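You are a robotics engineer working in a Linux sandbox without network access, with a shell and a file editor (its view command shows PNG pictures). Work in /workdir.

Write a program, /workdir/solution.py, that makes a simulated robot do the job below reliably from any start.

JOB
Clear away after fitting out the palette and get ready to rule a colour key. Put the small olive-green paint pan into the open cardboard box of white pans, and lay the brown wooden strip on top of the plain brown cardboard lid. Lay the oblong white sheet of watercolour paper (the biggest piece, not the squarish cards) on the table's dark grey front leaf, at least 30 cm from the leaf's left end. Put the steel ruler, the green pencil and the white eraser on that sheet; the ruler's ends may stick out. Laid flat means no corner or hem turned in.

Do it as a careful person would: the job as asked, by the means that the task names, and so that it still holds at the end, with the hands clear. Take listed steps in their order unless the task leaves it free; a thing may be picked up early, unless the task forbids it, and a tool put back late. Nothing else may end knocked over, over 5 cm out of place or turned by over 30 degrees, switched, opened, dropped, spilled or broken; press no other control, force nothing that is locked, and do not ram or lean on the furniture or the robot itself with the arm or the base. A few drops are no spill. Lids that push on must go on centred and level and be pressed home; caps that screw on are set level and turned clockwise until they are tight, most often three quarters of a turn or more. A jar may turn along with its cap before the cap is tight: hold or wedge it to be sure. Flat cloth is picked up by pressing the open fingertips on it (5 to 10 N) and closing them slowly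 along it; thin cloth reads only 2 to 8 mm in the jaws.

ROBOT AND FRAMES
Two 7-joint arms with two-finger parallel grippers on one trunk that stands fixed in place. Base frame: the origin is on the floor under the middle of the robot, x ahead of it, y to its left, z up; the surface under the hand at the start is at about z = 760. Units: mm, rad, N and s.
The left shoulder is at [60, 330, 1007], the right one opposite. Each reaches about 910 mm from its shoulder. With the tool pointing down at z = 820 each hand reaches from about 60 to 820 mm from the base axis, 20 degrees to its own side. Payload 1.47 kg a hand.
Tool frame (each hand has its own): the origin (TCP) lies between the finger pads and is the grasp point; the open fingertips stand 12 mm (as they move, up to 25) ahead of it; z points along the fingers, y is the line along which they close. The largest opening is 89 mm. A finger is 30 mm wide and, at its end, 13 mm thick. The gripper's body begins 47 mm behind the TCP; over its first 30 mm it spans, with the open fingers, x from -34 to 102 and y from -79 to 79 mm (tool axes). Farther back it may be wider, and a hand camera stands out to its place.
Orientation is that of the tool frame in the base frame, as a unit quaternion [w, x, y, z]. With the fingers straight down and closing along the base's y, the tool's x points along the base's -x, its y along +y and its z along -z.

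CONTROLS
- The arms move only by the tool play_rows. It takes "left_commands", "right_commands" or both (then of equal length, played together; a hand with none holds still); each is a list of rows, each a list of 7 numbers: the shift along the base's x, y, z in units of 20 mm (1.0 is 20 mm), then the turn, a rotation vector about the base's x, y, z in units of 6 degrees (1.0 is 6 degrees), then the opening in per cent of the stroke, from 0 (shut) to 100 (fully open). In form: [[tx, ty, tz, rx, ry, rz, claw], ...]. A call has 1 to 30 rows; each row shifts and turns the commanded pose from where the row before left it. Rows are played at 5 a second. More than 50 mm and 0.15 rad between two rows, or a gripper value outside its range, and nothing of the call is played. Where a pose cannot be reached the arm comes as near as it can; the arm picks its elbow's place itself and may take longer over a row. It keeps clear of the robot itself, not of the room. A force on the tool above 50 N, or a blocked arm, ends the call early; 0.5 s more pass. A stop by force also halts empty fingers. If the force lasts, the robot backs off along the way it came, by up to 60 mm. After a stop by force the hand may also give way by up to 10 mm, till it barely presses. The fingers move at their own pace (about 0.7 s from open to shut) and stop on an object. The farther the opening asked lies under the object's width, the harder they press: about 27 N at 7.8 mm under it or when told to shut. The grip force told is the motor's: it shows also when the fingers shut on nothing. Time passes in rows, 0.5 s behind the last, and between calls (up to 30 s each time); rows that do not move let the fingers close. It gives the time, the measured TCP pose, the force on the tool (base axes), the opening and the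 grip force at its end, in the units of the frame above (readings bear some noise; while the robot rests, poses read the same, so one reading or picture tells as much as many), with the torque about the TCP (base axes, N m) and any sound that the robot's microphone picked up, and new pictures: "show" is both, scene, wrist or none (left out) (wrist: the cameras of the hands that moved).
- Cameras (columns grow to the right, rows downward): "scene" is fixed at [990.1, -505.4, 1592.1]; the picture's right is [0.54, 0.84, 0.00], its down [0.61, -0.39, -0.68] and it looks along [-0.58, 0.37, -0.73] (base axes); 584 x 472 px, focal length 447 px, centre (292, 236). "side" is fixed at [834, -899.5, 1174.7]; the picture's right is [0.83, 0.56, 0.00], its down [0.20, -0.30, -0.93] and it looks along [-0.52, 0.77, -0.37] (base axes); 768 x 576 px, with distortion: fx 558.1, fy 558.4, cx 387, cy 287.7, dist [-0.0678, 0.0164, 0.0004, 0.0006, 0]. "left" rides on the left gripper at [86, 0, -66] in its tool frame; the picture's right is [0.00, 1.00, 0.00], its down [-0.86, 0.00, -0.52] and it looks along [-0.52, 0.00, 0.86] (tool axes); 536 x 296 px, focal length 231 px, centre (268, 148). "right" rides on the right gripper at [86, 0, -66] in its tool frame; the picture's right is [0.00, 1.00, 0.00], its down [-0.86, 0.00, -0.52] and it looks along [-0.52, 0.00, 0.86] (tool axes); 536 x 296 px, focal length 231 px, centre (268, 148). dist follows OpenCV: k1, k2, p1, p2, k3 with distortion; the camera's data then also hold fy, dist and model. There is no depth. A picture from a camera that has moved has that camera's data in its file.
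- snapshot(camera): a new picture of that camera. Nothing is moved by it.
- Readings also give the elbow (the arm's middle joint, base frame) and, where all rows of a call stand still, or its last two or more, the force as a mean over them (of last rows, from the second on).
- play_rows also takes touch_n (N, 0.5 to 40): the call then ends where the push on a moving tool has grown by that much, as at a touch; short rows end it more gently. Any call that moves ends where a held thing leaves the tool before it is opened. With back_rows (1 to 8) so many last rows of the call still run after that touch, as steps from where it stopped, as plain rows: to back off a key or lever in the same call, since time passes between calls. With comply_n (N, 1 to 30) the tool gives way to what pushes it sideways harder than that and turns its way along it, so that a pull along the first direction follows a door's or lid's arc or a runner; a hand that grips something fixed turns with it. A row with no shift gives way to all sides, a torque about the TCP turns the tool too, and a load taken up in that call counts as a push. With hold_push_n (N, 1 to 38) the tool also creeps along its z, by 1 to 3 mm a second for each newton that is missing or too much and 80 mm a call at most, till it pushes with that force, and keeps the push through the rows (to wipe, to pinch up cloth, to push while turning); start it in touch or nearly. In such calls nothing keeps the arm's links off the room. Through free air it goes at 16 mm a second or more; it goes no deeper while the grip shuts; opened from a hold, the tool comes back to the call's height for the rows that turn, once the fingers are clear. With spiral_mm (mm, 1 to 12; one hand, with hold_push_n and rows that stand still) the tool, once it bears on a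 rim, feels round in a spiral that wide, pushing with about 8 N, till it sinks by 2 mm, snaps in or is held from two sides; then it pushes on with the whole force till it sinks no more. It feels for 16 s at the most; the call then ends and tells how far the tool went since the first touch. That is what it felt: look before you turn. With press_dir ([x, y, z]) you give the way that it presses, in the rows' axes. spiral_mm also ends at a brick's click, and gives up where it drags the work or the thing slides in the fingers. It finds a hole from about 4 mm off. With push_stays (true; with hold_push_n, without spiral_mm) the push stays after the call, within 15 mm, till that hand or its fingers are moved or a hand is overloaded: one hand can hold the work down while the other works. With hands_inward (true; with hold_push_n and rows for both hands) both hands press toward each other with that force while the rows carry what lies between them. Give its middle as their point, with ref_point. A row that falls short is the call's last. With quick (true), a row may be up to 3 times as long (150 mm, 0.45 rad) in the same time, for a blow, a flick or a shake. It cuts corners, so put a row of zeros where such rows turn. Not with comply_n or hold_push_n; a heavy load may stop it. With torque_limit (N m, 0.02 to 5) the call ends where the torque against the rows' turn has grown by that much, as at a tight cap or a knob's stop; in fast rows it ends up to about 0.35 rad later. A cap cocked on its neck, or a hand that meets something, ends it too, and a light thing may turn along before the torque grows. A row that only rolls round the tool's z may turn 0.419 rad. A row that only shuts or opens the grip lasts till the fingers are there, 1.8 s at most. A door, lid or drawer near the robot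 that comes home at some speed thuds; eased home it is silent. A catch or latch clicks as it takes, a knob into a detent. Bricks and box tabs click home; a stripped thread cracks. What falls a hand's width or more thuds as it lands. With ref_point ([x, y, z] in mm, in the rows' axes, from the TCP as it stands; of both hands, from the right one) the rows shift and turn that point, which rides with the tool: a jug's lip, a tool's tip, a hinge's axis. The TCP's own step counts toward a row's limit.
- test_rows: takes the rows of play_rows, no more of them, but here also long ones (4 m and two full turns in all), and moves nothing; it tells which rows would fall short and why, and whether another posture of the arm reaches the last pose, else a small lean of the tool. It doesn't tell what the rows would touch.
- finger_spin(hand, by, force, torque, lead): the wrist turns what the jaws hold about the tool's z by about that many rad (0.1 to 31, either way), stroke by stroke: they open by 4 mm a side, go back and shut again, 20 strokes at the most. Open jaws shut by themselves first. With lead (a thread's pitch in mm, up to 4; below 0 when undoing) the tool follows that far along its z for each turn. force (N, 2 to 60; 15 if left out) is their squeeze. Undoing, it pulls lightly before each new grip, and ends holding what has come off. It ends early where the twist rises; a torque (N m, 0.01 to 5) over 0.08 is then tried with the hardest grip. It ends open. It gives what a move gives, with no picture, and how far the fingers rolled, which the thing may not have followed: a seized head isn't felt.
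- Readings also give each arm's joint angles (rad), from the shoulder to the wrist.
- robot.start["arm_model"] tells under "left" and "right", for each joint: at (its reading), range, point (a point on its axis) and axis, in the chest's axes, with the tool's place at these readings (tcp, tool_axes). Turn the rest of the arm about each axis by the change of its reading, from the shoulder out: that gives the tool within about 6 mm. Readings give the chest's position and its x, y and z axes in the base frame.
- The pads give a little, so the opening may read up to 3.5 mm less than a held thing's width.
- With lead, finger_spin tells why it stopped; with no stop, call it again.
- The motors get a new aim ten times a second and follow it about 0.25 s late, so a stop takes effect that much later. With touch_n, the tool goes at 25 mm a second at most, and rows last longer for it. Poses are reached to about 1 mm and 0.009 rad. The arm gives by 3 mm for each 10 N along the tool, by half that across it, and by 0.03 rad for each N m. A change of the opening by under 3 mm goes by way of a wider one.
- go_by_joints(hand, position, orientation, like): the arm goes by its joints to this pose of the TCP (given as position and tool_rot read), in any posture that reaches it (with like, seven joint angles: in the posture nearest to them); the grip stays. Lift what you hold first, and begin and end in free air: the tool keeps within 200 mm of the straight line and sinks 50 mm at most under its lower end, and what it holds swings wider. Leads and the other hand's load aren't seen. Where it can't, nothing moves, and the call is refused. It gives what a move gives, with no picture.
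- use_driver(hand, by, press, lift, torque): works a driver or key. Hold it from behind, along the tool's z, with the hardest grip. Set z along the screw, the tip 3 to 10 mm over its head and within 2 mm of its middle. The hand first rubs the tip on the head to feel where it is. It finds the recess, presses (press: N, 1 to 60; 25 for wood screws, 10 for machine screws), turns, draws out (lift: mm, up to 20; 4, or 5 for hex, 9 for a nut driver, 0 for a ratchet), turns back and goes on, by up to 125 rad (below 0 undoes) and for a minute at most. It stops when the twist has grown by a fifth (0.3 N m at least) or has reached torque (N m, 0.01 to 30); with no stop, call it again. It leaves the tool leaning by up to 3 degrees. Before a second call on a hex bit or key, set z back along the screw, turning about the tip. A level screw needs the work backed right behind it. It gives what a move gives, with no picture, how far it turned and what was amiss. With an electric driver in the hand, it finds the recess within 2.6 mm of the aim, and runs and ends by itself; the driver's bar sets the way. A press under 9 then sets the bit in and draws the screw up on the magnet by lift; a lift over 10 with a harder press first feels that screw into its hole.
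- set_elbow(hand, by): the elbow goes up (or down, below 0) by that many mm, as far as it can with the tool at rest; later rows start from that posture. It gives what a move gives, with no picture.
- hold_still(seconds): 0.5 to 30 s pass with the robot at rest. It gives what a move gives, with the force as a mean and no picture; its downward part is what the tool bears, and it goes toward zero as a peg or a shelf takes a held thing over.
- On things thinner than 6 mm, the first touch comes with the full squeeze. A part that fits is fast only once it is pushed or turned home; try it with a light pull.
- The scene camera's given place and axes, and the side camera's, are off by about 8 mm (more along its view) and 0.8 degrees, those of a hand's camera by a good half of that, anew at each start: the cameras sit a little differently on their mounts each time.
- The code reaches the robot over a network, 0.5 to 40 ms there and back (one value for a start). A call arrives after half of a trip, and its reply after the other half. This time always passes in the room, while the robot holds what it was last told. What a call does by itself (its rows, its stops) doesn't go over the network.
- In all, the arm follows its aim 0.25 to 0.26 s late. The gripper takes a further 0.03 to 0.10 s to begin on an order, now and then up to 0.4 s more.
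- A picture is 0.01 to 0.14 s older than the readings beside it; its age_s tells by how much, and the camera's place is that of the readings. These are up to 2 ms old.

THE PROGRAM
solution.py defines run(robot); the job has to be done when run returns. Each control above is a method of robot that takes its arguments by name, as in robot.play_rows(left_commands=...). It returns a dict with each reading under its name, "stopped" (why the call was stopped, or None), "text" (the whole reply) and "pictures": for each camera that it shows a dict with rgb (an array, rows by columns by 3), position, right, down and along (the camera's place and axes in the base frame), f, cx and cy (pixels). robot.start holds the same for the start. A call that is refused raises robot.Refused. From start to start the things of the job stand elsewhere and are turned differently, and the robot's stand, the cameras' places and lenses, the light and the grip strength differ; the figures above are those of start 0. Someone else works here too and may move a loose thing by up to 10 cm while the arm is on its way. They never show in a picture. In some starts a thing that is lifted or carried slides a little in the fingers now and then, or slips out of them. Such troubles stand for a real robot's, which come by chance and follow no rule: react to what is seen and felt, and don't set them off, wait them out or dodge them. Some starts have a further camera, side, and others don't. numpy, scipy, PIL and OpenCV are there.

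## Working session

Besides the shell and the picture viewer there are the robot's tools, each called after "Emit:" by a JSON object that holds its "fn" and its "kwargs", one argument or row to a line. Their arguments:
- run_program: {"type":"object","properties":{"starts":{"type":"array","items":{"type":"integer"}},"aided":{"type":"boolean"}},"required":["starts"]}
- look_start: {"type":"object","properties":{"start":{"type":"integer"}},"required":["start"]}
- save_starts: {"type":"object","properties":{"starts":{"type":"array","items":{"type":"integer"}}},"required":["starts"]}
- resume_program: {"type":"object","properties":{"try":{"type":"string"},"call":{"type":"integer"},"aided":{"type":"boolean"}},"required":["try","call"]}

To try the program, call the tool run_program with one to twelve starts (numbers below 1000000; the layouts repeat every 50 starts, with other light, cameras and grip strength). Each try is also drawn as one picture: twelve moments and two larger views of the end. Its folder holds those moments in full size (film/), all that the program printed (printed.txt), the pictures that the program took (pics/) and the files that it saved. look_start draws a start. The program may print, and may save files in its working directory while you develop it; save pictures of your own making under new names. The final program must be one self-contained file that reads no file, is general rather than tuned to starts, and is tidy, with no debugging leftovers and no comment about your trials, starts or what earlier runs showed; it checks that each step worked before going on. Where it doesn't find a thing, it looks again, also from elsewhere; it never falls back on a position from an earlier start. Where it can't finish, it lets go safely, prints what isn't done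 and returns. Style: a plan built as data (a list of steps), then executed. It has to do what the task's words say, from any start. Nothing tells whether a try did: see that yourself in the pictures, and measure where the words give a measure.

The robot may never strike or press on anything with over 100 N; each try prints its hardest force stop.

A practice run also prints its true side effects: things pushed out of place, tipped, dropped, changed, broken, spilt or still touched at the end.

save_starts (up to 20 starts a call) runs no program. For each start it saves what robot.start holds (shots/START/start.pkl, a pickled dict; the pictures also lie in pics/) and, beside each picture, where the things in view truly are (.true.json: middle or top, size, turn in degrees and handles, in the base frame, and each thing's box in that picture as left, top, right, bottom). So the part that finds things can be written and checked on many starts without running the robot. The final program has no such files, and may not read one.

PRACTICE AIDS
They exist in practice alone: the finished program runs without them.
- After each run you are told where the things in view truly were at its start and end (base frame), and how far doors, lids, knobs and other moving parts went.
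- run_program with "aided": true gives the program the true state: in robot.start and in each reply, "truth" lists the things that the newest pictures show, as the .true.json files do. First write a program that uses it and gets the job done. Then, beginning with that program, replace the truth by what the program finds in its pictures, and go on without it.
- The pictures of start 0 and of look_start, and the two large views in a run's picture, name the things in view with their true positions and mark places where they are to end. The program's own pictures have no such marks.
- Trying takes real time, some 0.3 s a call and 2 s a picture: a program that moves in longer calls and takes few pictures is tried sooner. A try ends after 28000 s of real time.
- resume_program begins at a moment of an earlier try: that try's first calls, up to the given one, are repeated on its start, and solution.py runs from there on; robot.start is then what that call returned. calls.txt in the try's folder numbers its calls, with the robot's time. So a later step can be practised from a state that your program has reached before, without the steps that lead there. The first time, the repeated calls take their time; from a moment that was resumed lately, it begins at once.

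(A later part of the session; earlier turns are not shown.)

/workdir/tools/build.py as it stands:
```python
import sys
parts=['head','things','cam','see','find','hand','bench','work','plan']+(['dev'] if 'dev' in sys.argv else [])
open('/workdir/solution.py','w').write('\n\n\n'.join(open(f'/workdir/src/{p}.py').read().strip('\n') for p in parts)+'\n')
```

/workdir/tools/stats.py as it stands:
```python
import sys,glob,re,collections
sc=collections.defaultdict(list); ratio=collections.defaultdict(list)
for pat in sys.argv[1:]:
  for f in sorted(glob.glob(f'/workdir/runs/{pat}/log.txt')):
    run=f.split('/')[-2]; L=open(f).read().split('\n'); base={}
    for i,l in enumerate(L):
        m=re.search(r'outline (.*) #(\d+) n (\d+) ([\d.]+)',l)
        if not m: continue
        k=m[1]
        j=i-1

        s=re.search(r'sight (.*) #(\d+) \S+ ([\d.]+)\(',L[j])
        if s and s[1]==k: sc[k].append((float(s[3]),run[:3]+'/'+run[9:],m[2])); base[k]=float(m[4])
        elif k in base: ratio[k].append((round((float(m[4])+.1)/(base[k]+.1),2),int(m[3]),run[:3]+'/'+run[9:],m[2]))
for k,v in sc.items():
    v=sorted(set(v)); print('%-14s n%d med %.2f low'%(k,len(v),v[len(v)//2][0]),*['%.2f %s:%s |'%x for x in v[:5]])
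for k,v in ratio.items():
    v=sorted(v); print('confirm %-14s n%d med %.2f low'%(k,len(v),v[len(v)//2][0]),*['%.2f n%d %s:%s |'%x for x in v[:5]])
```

View /workdir/pics/m.png

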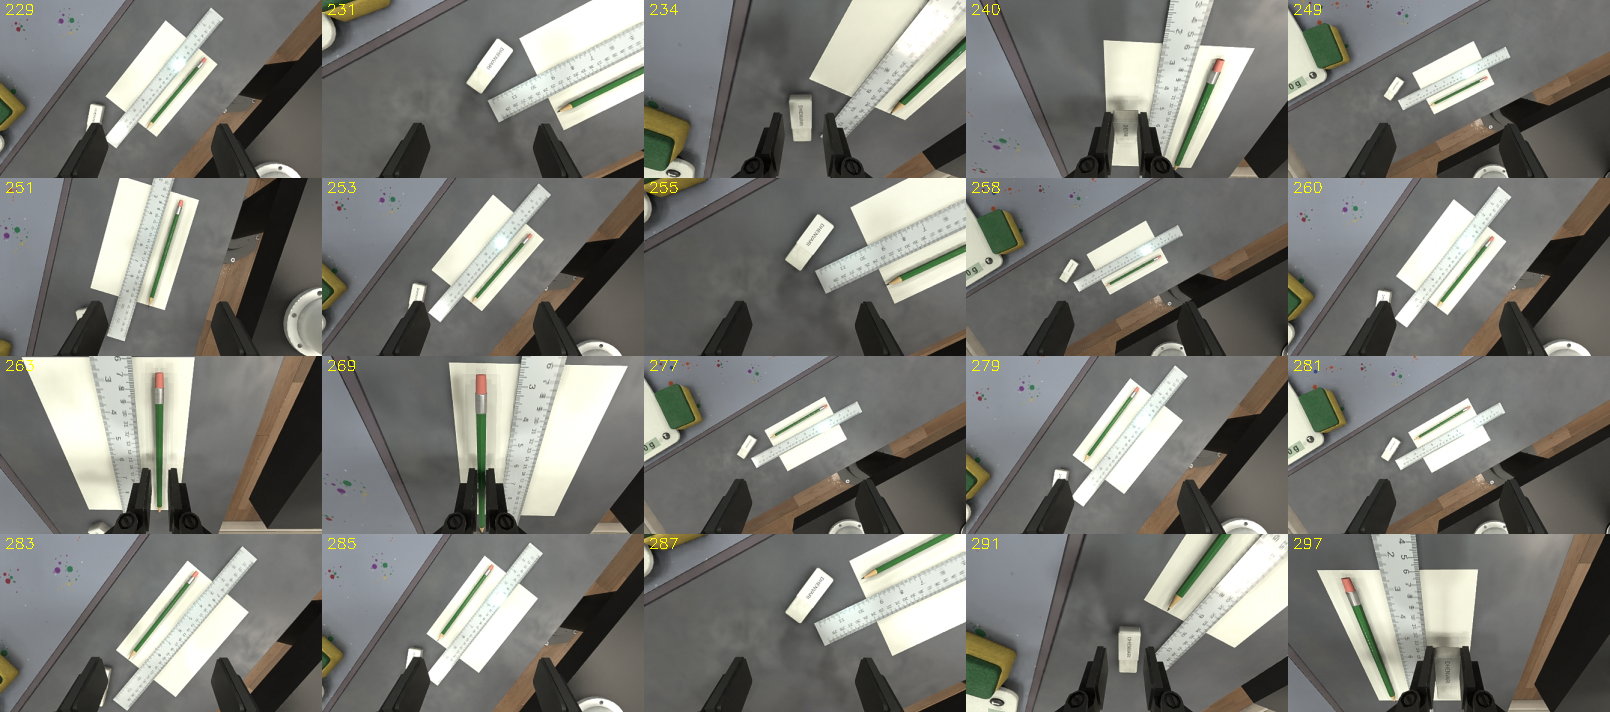

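Emit:
{"fn": "run_program", "kwargs": {
  "starts": [36,86,136,80,81,83,88,89]
}}

```text
start 36: the program ran to its end; ended at 346 s after 198 calls; force stops 0; side effects: none; picture: runs/023_start36/film.png
truly, at the start (base frame, mm): full pan middle [283.0, -260.0, 765.0], turned -102.0 degrees; cardboard box middle [636.0, -436.0, 779.0], turned 10.0 degrees; wooden strip middle [585.0, -175.0, 767.0], turned 88.0 degrees; cardboard box lid middle [690.0, -130.0, 772.0], turned -90.0 degrees; watercolour paper sheet middle [695.0, 150.0, 760.0]; table front leaf top [391.0, -200.0, 760.0], turned -90.0 degrees; steel ruler middle [550.0, 220.0, 761.0], turned -68.0 degrees; pencil middle [353.0, 281.0, 764.0], turned -27.0 degrees; eraser middle [299.0, 11.0, 766.0], turned -30.0 degrees; half pan middle [600.0, -423.0, 789.0], turned 94.0 degrees; full pan middle [594.0, -411.0, 779.0], turned 11.0 degrees; full pan middle [606.0, -443.0, 789.0], turned 103.0 degrees; full pan middle [599.0, -441.0, 779.0], turned 11.0 degrees; full pan middle [616.0, -422.0, 779.0], turned 11.0 degrees; full pan middle [618.0, -404.0, 769.0], turned 12.0 degrees; full pan middle [635.0, -420.0, 779.0], turned 11.0 degrees
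truly, at the end (base frame, mm): full pan middle [648.0, -415.0, 789.0], turned -79.0 degrees; cardboard box middle [636.0, -436.0, 779.0], turned 10.0 degrees; wooden strip middle [690.0, -129.0, 787.0], turned 40.0 degrees; cardboard box lid middle [690.0, -130.0, 772.0], turned -90.0 degrees; watercolour paper sheet middle [392.0, 151.0, 760.0]; table front leaf top [391.0, -200.0, 760.0], turned -90.0 degrees; steel ruler middle [391.0, 151.0, 762.0], turned -90.0 degrees; pencil middle [429.0, 151.0, 764.0], turned -90.0 degrees; eraser middle [354.0, 152.0, 766.0], turned -91.0 degrees; kitchen scale tare button middle [564.0, 495.0, 779.0], slid to -0.0 (shut 0.0, open 2.0); half pan middle [600.0, -423.0, 789.0], turned 94.0 degrees; full pan middle [606.0, -443.0, 789.0], turned 102.0 degrees; full pan middle [599.0, -441.0, 779.0], turned 11.0 degrees; full pan middle [594.0, -411.0, 779.0], turned 11.0 degrees; half pan middle [620.0, -462.0, 789.0], turned 12.0 degrees; full pan middle [609.0, -478.0, 769.0], turned 11.0 degrees
truly, parts that move: kitchen scale tare button slides from 0 (shut) to 2 (open) mm: -0 at the start, -0 to -0 on the way, -0 at the end; paper tin lid turns from 0 (shut) to 150 (open) degrees: -0 at the start, -0 to -0 on the way, -0 at the end
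346 All done.

start 86: the program ran to its end; ended at 441 s after 260 calls; force stops 0; side effects: none; picture: runs/023_start86/film.png
truly, at the start (base frame, mm): full pan middle [283.0, -260.0, 765.0], turned -102.0 degrees; cardboard box middle [636.0, -436.0, 779.0], turned 10.0 degrees; wooden strip middle [585.0, -175.0, 767.0], turned 88.0 degrees; cardboard box lid middle [690.0, -130.0, 772.0], turned -90.0 degrees; watercolour paper sheet middle [695.0, 150.0, 760.0]; table front leaf top [391.0, -200.0, 760.0], turned -90.0 degrees; steel ruler middle [550.0, 220.0, 761.0], turned -68.0 degrees; pencil middle [353.0, 281.0, 764.0], turned -27.0 degrees; eraser middle [299.0, 11.0, 766.0], turned -30.0 degrees; full pan middle [594.0, -411.0, 779.0], turned 11.0 degrees; half pan middle [600.0, -423.0, 789.0], turned 94.0 degrees; full pan middle [606.0, -443.0, 789.0], turned 103.0 degrees; full pan middle [599.0, -441.0, 779.0], turned 11.0 degrees; full pan middle [616.0, -422.0, 779.0], turned 11.0 degrees; full pan middle [618.0, -404.0, 769.0], turned 12.0 degrees; full pan middle [635.0, -420.0, 779.0], turned 11.0 degrees
truly, at the end (base frame, mm): full pan middle [639.0, -436.0, 789.0], turned -76.0 degrees; cardboard box middle [636.0, -436.0, 779.0], turned 10.0 degrees; wooden strip middle [691.0, -128.0, 787.0], turned 43.0 degrees; cardboard box lid middle [690.0, -130.0, 772.0], turned -90.0 degrees; watercolour paper sheet middle [392.0, 150.0, 760.0]; table front leaf top [391.0, -200.0, 760.0], turned -90.0 degrees; steel ruler middle [392.0, 148.0, 762.0], turned -89.0 degrees; pencil middle [431.0, 149.0, 764.0], turned -90.0 degrees; eraser middle [357.0, 174.0, 766.0], turned -89.0 degrees; half pan middle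 [600.0, -423.0, 789.0], turned 94.0 degrees; full pan middle [606.0, -443.0, 789.0], turned 103.0 degrees; full pan middle [599.0, -441.0, 779.0], turned 11.0 degrees; sponge middle [606.0, 427.0, 776.0]; full pan middle [594.0, -411.0, 779.0], turned 11.0 degrees; half pan middle [620.0, -462.0, 789.0], turned 12.0 degrees; full pan middle [630.0, -480.0, 789.0], turned 102.0 degrees
truly, parts that move: mixing flap turns from 0 (shut) to 184 (open) degrees: 184 at the start, 184 to 184 on the way, 184 at the end; pan rack spring tab turns from -5 (shut) to 12 (open) degrees: -1.3 at the start, -1.3 to -1.3 on the way, -1.3 at the end; pan rack spring tab turns from -5 (shut) to 12 (open) degrees: -1.3 at the start, -1.3 to -1.3 on the way, -1.3 at the end; pan rack spring tab turns from -5 (shut) to 12 (open) degrees: -1.3 at the start, -1.3 to -1.3 on the way, -1.3 at the end; pan rack spring tab turns from -5 (shut) to 12 (open) degrees: -1.3 at the start, -1.3 to -1.3 on the way, -1.3 at the end; pan rack spring tab turns from -5 (shut) to 12 (open) degrees: -1.3 at the start, -1.3 to -1.3 on the way, -1.3 at the end; kitchen scale tare button slides from 0 (shut) to 2 (open) mm: -0 at the start, -0 to -0 on the way, -0 at the end; paper tin lid turns from 0 (shut) to 150 (open) degrees: -0 at the start, -0 to -0 on the way, -0 at the end
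87 olive pan in the box of pans: the fingers missed the olive pan
212 sheet on the front leaf: the ruler slipped out of the fingers
441 All done.

start 136: the program ran to its end; ended at 407 s after 238 calls; force stops 0; side effects: none; picture: runs/023_start136/film.png
truly, at the start (base frame, mm): full pan middle [283.0, -260.0, 765.0], turned -102.0 degrees; cardboard box middle [636.0, -436.0, 779.0], turned 10.0 degrees; wooden strip middle [585.0, -175.0, 767.0], turned 88.0 degrees; cardboard box lid middle [690.0, -130.0, 772.0], turned -90.0 degrees; watercolour paper sheet middle [695.0, 150.0, 760.0]; table front leaf top [391.0, -200.0, 760.0], turned -90.0 degrees; steel ruler middle [550.0, 220.0, 761.0], turned -68.0 degrees; pencil middle [353.0, 281.0, 764.0], turned -27.0 degrees; eraser middle [299.0, 11.0, 766.0], turned -30.0 degrees; full pan middle [594.0, -411.0, 779.0], turned 11.0 degrees; half pan middle [600.0, -423.0, 789.0], turned 94.0 degrees; full pan middle [606.0, -443.0, 789.0], turned 103.0 degrees; full pan middle [616.0, -422.0, 779.0], turned 11.0 degrees; full pan middle [618.0, -404.0, 769.0], turned 12.0 degrees; full pan middle [635.0, -420.0, 779.0], turned 11.0 degrees; half pan middle [620.0, -462.0, 789.0], turned 12.0 degrees
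truly, at the end (base frame, mm): full pan middle [646.0, -416.0, 789.0], turned -80.0 degrees; cardboard box middle [636.0, -436.0, 779.0], turned 10.0 degrees; wooden strip middle [689.0, -129.0, 787.0], turned 40.0 degrees; cardboard box lid middle [690.0, -130.0, 772.0], turned -90.0 degrees; watercolour paper sheet middle [392.0, 149.0, 760.0]; table front leaf top [391.0, -200.0, 760.0], turned -90.0 degrees; steel ruler middle [390.0, 146.0, 762.0], turned -89.0 degrees; pencil middle [428.0, 148.0, 764.0], turned -89.0 degrees; eraser middle [351.0, 148.0, 766.0], turned -90.0 degrees; half pan middle [600.0, -423.0, 789.0], turned 94.0 degrees; full pan middle [606.0, -443.0, 789.0], turned 103.0 degrees; full pan middle [594.0, -411.0, 779.0], turned 11.0 degrees; half pan middle [620.0, -462.0, 789.0], turned 12.0 degrees; sponge middle [606.0, 427.0, 776.0]; full pan middle [630.0, -480.0, 789.0], turned 102.0 degrees; half pan middle [620.0, -453.0, 779.0], turned 11.0 degrees
truly, parts that move: kitchen scale tare button slides from 0 (shut) to 2 (open) mm: -0 at the start, -0 to -0 on the way, -0 at the end; paper tin lid turns from 0 (shut) to 150 (open) degrees: -0 at the start, -0 to -0 on the way, -0 at the end
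407 All done.

start 80: the program ran to its end; ended at 351 s after 205 calls; force stops 0; side effects: none; picture: runs/023_start80/film.png
truly, at the start (base frame, mm): full pan middle [346.0, -397.0, 765.0], turned -4.0 degrees; cardboard box middle [624.0, -307.0, 779.0], turned 175.0 degrees; wooden strip middle [637.0, -192.0, 767.0], turned -43.0 degrees; cardboard box lid middle [621.0, -75.0, 772.0], turned 178.0 degrees; watercolour paper sheet middle [695.0, 250.0, 760.0]; table front leaf top [391.0, -100.0, 760.0], turned -90.0 degrees; steel ruler middle [566.0, 270.0, 761.0], turned 105.0 degrees; pencil middle [366.0, 86.0, 764.0], turned 134.0 degrees; eraser middle [423.0, 333.0, 766.0], turned 140.0 degrees; full pan middle [597.0, -274.0, 789.0], turned -92.0 degrees; half pan middle [595.0, -261.0, 779.0], turned -94.0 degrees; full pan middle [601.0, -286.0, 779.0], turned 176.0 degrees; half pan middle [614.0, -261.0, 779.0], turned -94.0 degrees; full pan middle [597.0, -318.0, 779.0], turned 176.0 degrees; full pan middle [589.0, -305.0, 769.0], turned 174.0 degrees; full pan middle [641.0, -267.0, 789.0], turned -93.0 degrees
truly, at the end (base frame, mm): full pan middle [612.0, -318.0, 789.0], turned 85.0 degrees; cardboard box middle [624.0, -307.0, 779.0], turned 175.0 degrees; wooden strip middle [621.0, -74.0, 787.0], turned -52.0 degrees; cardboard box lid middle [621.0, -75.0, 772.0], turned 178.0 degrees; watercolour paper sheet middle [393.0, 300.0, 760.0]; table front leaf top [391.0, -100.0, 760.0], turned -90.0 degrees; steel ruler middle [393.0, 299.0, 762.0], turned 91.0 degrees; pencil middle [429.0, 302.0, 764.0], turned 91.0 degrees; eraser middle [354.0, 301.0, 766.0], turned 91.0 degrees; kitchen scale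 tare button middle [564.0, 595.0, 779.0], slid to -0.0 (shut 0.0, open 2.0); sponge middle [606.0, 527.0, 776.0]; full pan middle [587.0, -339.0, 769.0], turned 177.0 degrees; full pan middle [597.0, -318.0, 779.0], turned 176.0 degrees; full pan middle [610.0, -341.0, 769.0], turned 177.0 degrees; full pan middle [589.0, -305.0, 769.0], turned 174.0 degrees; full pan middle [620.0, -323.0, 779.0], turned 176.0 degrees
truly, parts that move: kitchen scale tare button slides from 0 (shut) to 2 (open) mm: -0 at the start, -0 to -0 on the way, -0 at the end; paper tin lid turns from 0 (shut) to 150 (open) degrees: -0 at the start, -0 to -0 on the way, -0 at the end
351 All done.

start 81: the program ran to its end; ended at 394 s after 230 calls; force stops 0; side effects: none; picture: runs/023_start81/film.png
truly, at the start (base frame, mm): full pan middle [342.0, -223.0, 765.0], turned -135.0 degrees; cardboard box middle [711.0, -418.0, 779.0], turned -83.0 degrees; wooden strip middle [658.0, -193.0, 767.0], turned -143.0 degrees; cardboard box lid middle [724.0, -65.0, 772.0], turned -7.0 degrees; watercolour paper sheet middle [745.0, 200.0, 760.0]; table front leaf top [441.0, -150.0, 760.0], turned -90.0 degrees; steel ruler middle [615.0, 190.0, 761.0], turned -89.0 degrees; pencil middle [396.0, 179.0, 764.0], turned -102.0 degrees; eraser middle [560.0, 246.0, 766.0], turned -63.0 degrees; full pan middle [668.0, -409.0, 789.0], turned 8.0 degrees; full pan middle [666.0, -412.0, 779.0], turned 7.0 degrees; half pan middle [687.0, -400.0, 789.0], turned -81.0 degrees; full pan middle [706.0, -387.0, 789.0], turned 9.0 degrees; half pan middle [695.0, -401.0, 779.0], turned -83.0 degrees; half pan middle [668.0, -437.0, 779.0], turned 7.0 degrees; half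 pan middle [726.0, -383.0, 789.0], turned 0.0 degrees
truly, at the end (base frame, mm): full pan middle [724.0, -429.0, 789.0], turned -173.0 degrees; cardboard box middle [711.0, -418.0, 779.0], turned -83.0 degrees; wooden strip middle [723.0, -64.0, 787.0], turned -137.0 degrees; cardboard box lid middle [724.0, -65.0, 772.0], turned -7.0 degrees; watercolour paper sheet middle [443.0, 200.0, 760.0]; table front leaf top [441.0, -150.0, 760.0], turned -90.0 degrees; steel ruler middle [441.0, 199.0, 762.0], turned -90.0 degrees; pencil middle [479.0, 202.0, 764.0], turned 90.0 degrees; eraser middle [404.0, 200.0, 766.0], turned -90.0 degrees; sponge middle [656.0, 477.0, 776.0]; half pan middle [668.0, -437.0, 779.0], turned 7.0 degrees; half pan middle [672.0, -456.0, 779.0], turned 7.0 degrees; full pan middle [668.0, -409.0, 789.0], turned 8.0 degrees; full pan middle [666.0, -412.0, 779.0], turned 7.0 degrees; full pan middle [684.0, -451.0, 789.0], turned 9.0 degrees; half pan middle [687.0, -400.0, 789.0], turned -81.0 degrees
truly, parts that move: kitchen scale tare button slides from 0 (shut) to 2 (open) mm: -0 at the start, -0 to -0 on the way, -0 at the end; paper tin lid turns from 0 (shut) to 150 (open) degrees: -0 at the start, -0 to -0 on the way, -0 at the end
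318 eraser on the sheet: the eraser slipped out of the fingers
394 All done.

start 83: the program ran to its end; ended at 383 s after 223 calls; force stops 0; side effects: none; picture: runs/023_start83/film.png
truly, at the start (base frame, mm): full pan middle [345.0, -212.0, 765.0], turned 84.0 degrees; cardboard box middle [660.0, -169.0, 779.0], turned -147.0 degrees; wooden strip middle [656.0, -21.0, 767.0], turned 87.0 degrees; cardboard box lid middle [740.0, -30.0, 772.0], turned -90.0 degrees; watercolour paper sheet middle [745.0, 250.0, 760.0]; table front leaf top [441.0, -100.0, 760.0], turned -90.0 degrees; steel ruler middle [610.0, 250.0, 761.0], turned -90.0 degrees; pencil middle [493.0, 411.0, 764.0], turned 91.0 degrees; eraser middle [553.0, 345.0, 766.0], turned 51.0 degrees; half pan middle [609.0, -150.0, 779.0], turned -57.0 degrees; full pan middle [618.0, -159.0, 789.0], turned -55.0 degrees; half pan middle [625.0, -138.0, 779.0], turned -57.0 degrees; full pan middle [629.0, -166.0, 779.0], turned -147.0 degrees; full pan middle [649.0, -127.0, 789.0], turned -56.0 degrees; full pan middle [646.0, -126.0, 779.0], turned -57.0 degrees; full pan middle [631.0, -188.0, 769.0], turned -148.0 degrees
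truly, at the end (base frame, mm): full pan middle [657.0, -189.0, 789.0], turned 123.0 degrees; cardboard box middle [660.0, -169.0, 779.0], turned -147.0 degrees; wooden strip middle [742.0, -31.0, 787.0], turned 32.0 degrees; cardboard box lid middle [741.0, -30.0, 772.0], turned -90.0 degrees; watercolour paper sheet middle [444.0, 251.0, 760.0]; table front leaf top [441.0, -100.0, 760.0], turned -90.0 degrees; steel ruler middle [448.0, 243.0, 762.0], turned -94.0 degrees; pencil middle [409.0, 255.0, 764.0], turned 85.0 degrees; eraser middle [488.0, 272.0, 766.0], turned 85.0 degrees; kitchen scale tare button middle [614.0, 595.0, 779.0], slid to -0.0 (shut 0.0, open 2.0); sponge middle [656.0, 527.0, 776.0]; kitchen scale middle [700.0, 650.0, 769.0], turned -90.0 degrees; paint tube middle [750.0, -474.0, 769.0], turned -87.0 degrees
truly, parts that move: kitchen scale tare button slides from 0 (shut) to 2 (open) mm: -0 at the start, -0 to -0 on the way, -0 at the end; mixing flap turns from 0 (shut) to 184 (open) degrees: 184 at the start, 184 to 184 on the way, 184 at the end; paper tin lid turns from 0 (shut) to 150 (open) degrees: -0 at the start, -0 to -0 on the way, -0 at the end
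250 ruler on the sheet: the ruler slipped out of the fingers
271 ruler on the sheet: the ruler slipped out of the fingers
383 All done.

start 88: the program ran to its end; ended at 582 s after 347 calls; force stops 0; side effects: none; picture: runs/023_start88/film.png
truly, at the start (base frame, mm): full pan middle [502.0, -32.0, 765.0], turned 158.0 degrees; cardboard box middle [660.0, -240.0, 779.0], turned 57.0 degrees; wooden strip middle [650.0, -75.0, 767.0], turned -88.0 degrees; cardboard box lid middle [740.0, -30.0, 772.0], turned -90.0 degrees; watercolour paper sheet middle [745.0, 250.0, 760.0]; table front leaf top [441.0, -100.0, 760.0], turned -90.0 degrees; steel ruler middle [645.0, 283.0, 761.0], turned -84.0 degrees; pencil middle [465.0, 183.0, 764.0], turned -44.0 degrees; eraser middle [558.0, 332.0, 766.0], turned -63.0 degrees; full pan middle [613.0, -254.0, 779.0], turned 58.0 degrees; half pan middle [626.0, -257.0, 789.0], turned 141.0 degrees; full pan middle [624.0, -231.0, 769.0], turned 59.0 degrees; full pan middle [636.0, -212.0, 769.0], turned 59.0 degrees; full pan middle [649.0, -192.0, 769.0], turned 59.0 degrees; full pan middle [647.0, -229.0, 779.0], turned 58.0 degrees; full pan middle [636.0, -245.0, 779.0], turned 58.0 degrees
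truly, at the end (base frame, mm): full pan middle [653.0, -220.0, 789.0], turned 148.0 degrees; cardboard box middle [660.0, -240.0, 779.0], turned 57.0 degrees; wooden strip middle [739.0, -31.0, 787.0], turned -139.0 degrees; cardboard box lid middle [740.0, -30.0, 772.0], turned -90.0 degrees; watercolour paper sheet middle [461.0, 245.0, 760.0]; table front leaf top [441.0, -100.0, 760.0], turned -90.0 degrees; steel ruler middle [460.0, 245.0, 762.0], turned -101.0 degrees; pencil middle [496.0, 240.0, 764.0], turned 80.0 degrees; eraser middle [417.0, 228.0, 766.0], turned -101.0 degrees; kitchen scale tare button middle [614.0, 595.0, 779.0], slid to -0.0 (shut 0.0, open 2.0); sponge middle [656.0, 527.0, 776.0]; full pan middle [613.0, -254.0, 779.0], turned 58.0 degrees; half pan middle [626.0, -257.0, 789.0], turned 141.0 degrees; full pan middle [639.0, -270.0, 779.0], turned 58.0 degrees; full pan middle [644.0, -267.0, 789.0], turned 150.0 degrees; kitchen scale middle [700.0, 650.0, 769.0], turned -90.0 degrees
truly, parts that move: kitchen scale tare button slides from 0 (shut) to 2 (open) mm: -0 at the start, -0 to -0 on the way, -0 at the end; paper tin lid turns from 0 (shut) to 150 (open) degrees: -0 at the start, -0 to -0 on the way, -0 at the end
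154 sheet on the front leaf: the ruler slipped out of the fingers
312 ruler on the sheet: the ruler slipped out of the fingers
582 All done.

start 89: the program ran to its end; ended at 370 s after 209 calls; force stops 0; side effects: none; picture: runs/023_start89/film.png
truly, at the start (base frame, mm): full pan middle [496.0, -511.0, 765.0], turned 18.0 degrees; cardboard box middle [690.0, -464.0, 779.0], turned 105.0 degrees; wooden strip middle [755.0, -346.0, 767.0], turned 175.0 degrees; cardboard box lid middle [719.0, -203.0, 772.0], turned 0.0 degrees; watercolour paper sheet middle [745.0, 150.0, 760.0]; table front leaf top [441.0, -200.0, 760.0], turned -90.0 degrees; steel ruler middle [649.0, 164.0, 761.0], turned -87.0 degrees; pencil middle [510.0, 102.0, 764.0], turned 166.0 degrees; eraser middle [386.0, 286.0, 766.0], turned 165.0 degrees
truly, at the end (base frame, mm): full pan middle [672.0, -452.0, 789.0], turned 15.0 degrees; cardboard box middle [690.0, -464.0, 779.0], turned 105.0 degrees; wooden strip middle [720.0, -203.0, 787.0], turned -130.0 degrees; cardboard box lid middle [719.0, -203.0, 772.0], turned 0.0 degrees; watercolour paper sheet middle [444.0, 150.0, 760.0]; table front leaf top [441.0, -200.0, 760.0], turned -90.0 degrees; steel ruler middle [442.0, 150.0, 762.0], turned -89.0 degrees; pencil middle [481.0, 155.0, 764.0], turned 92.0 degrees; eraser middle [405.0, 148.0, 766.0], turned -89.0 degrees; kitchen scale tare button middle [614.0, 495.0, 779.0], slid to -0.0 (shut 0.0, open 2.0); full pan middle [669.0, -508.0, 779.0], turned 106.0 degrees; half pan middle [680.0, -501.0, 789.0], turned -171.0 degrees; sponge middle [656.0, 427.0, 776.0]; full pan middle [670.0, -442.0, 779.0], turned 106.0 degrees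; full pan middle [678.0, -485.0, 779.0], turned 106.0 degrees; full pan middle [699.0, -494.0, 789.0], turned -162.0 degrees
truly, parts that move: kitchen scale tare button slides from 0 (shut) to 2 (open) mm: -0 at the start, -0 to -0 on the way, -0 at the end; mixing flap turns from 0 (shut) to 184 (open) degrees: 184 at the start, 184 to 184 on the way, 184 at the end; pan rack spring tab turns from -5 (shut) to 12 (open) degrees: -1.3 at the start, -1.3 to -1.3 on the way, -1.3 at the end; pan rack spring tab turns from -5 (shut) to 12 (open) degrees: -1.3 at the start, -1.3 to -1.3 on the way, -1.3 at the end; paper tin lid turns from 0 (shut) to 150 (open) degrees: -0 at the start, -0 to -0 on the way, -0 at the end
370 All done.
```

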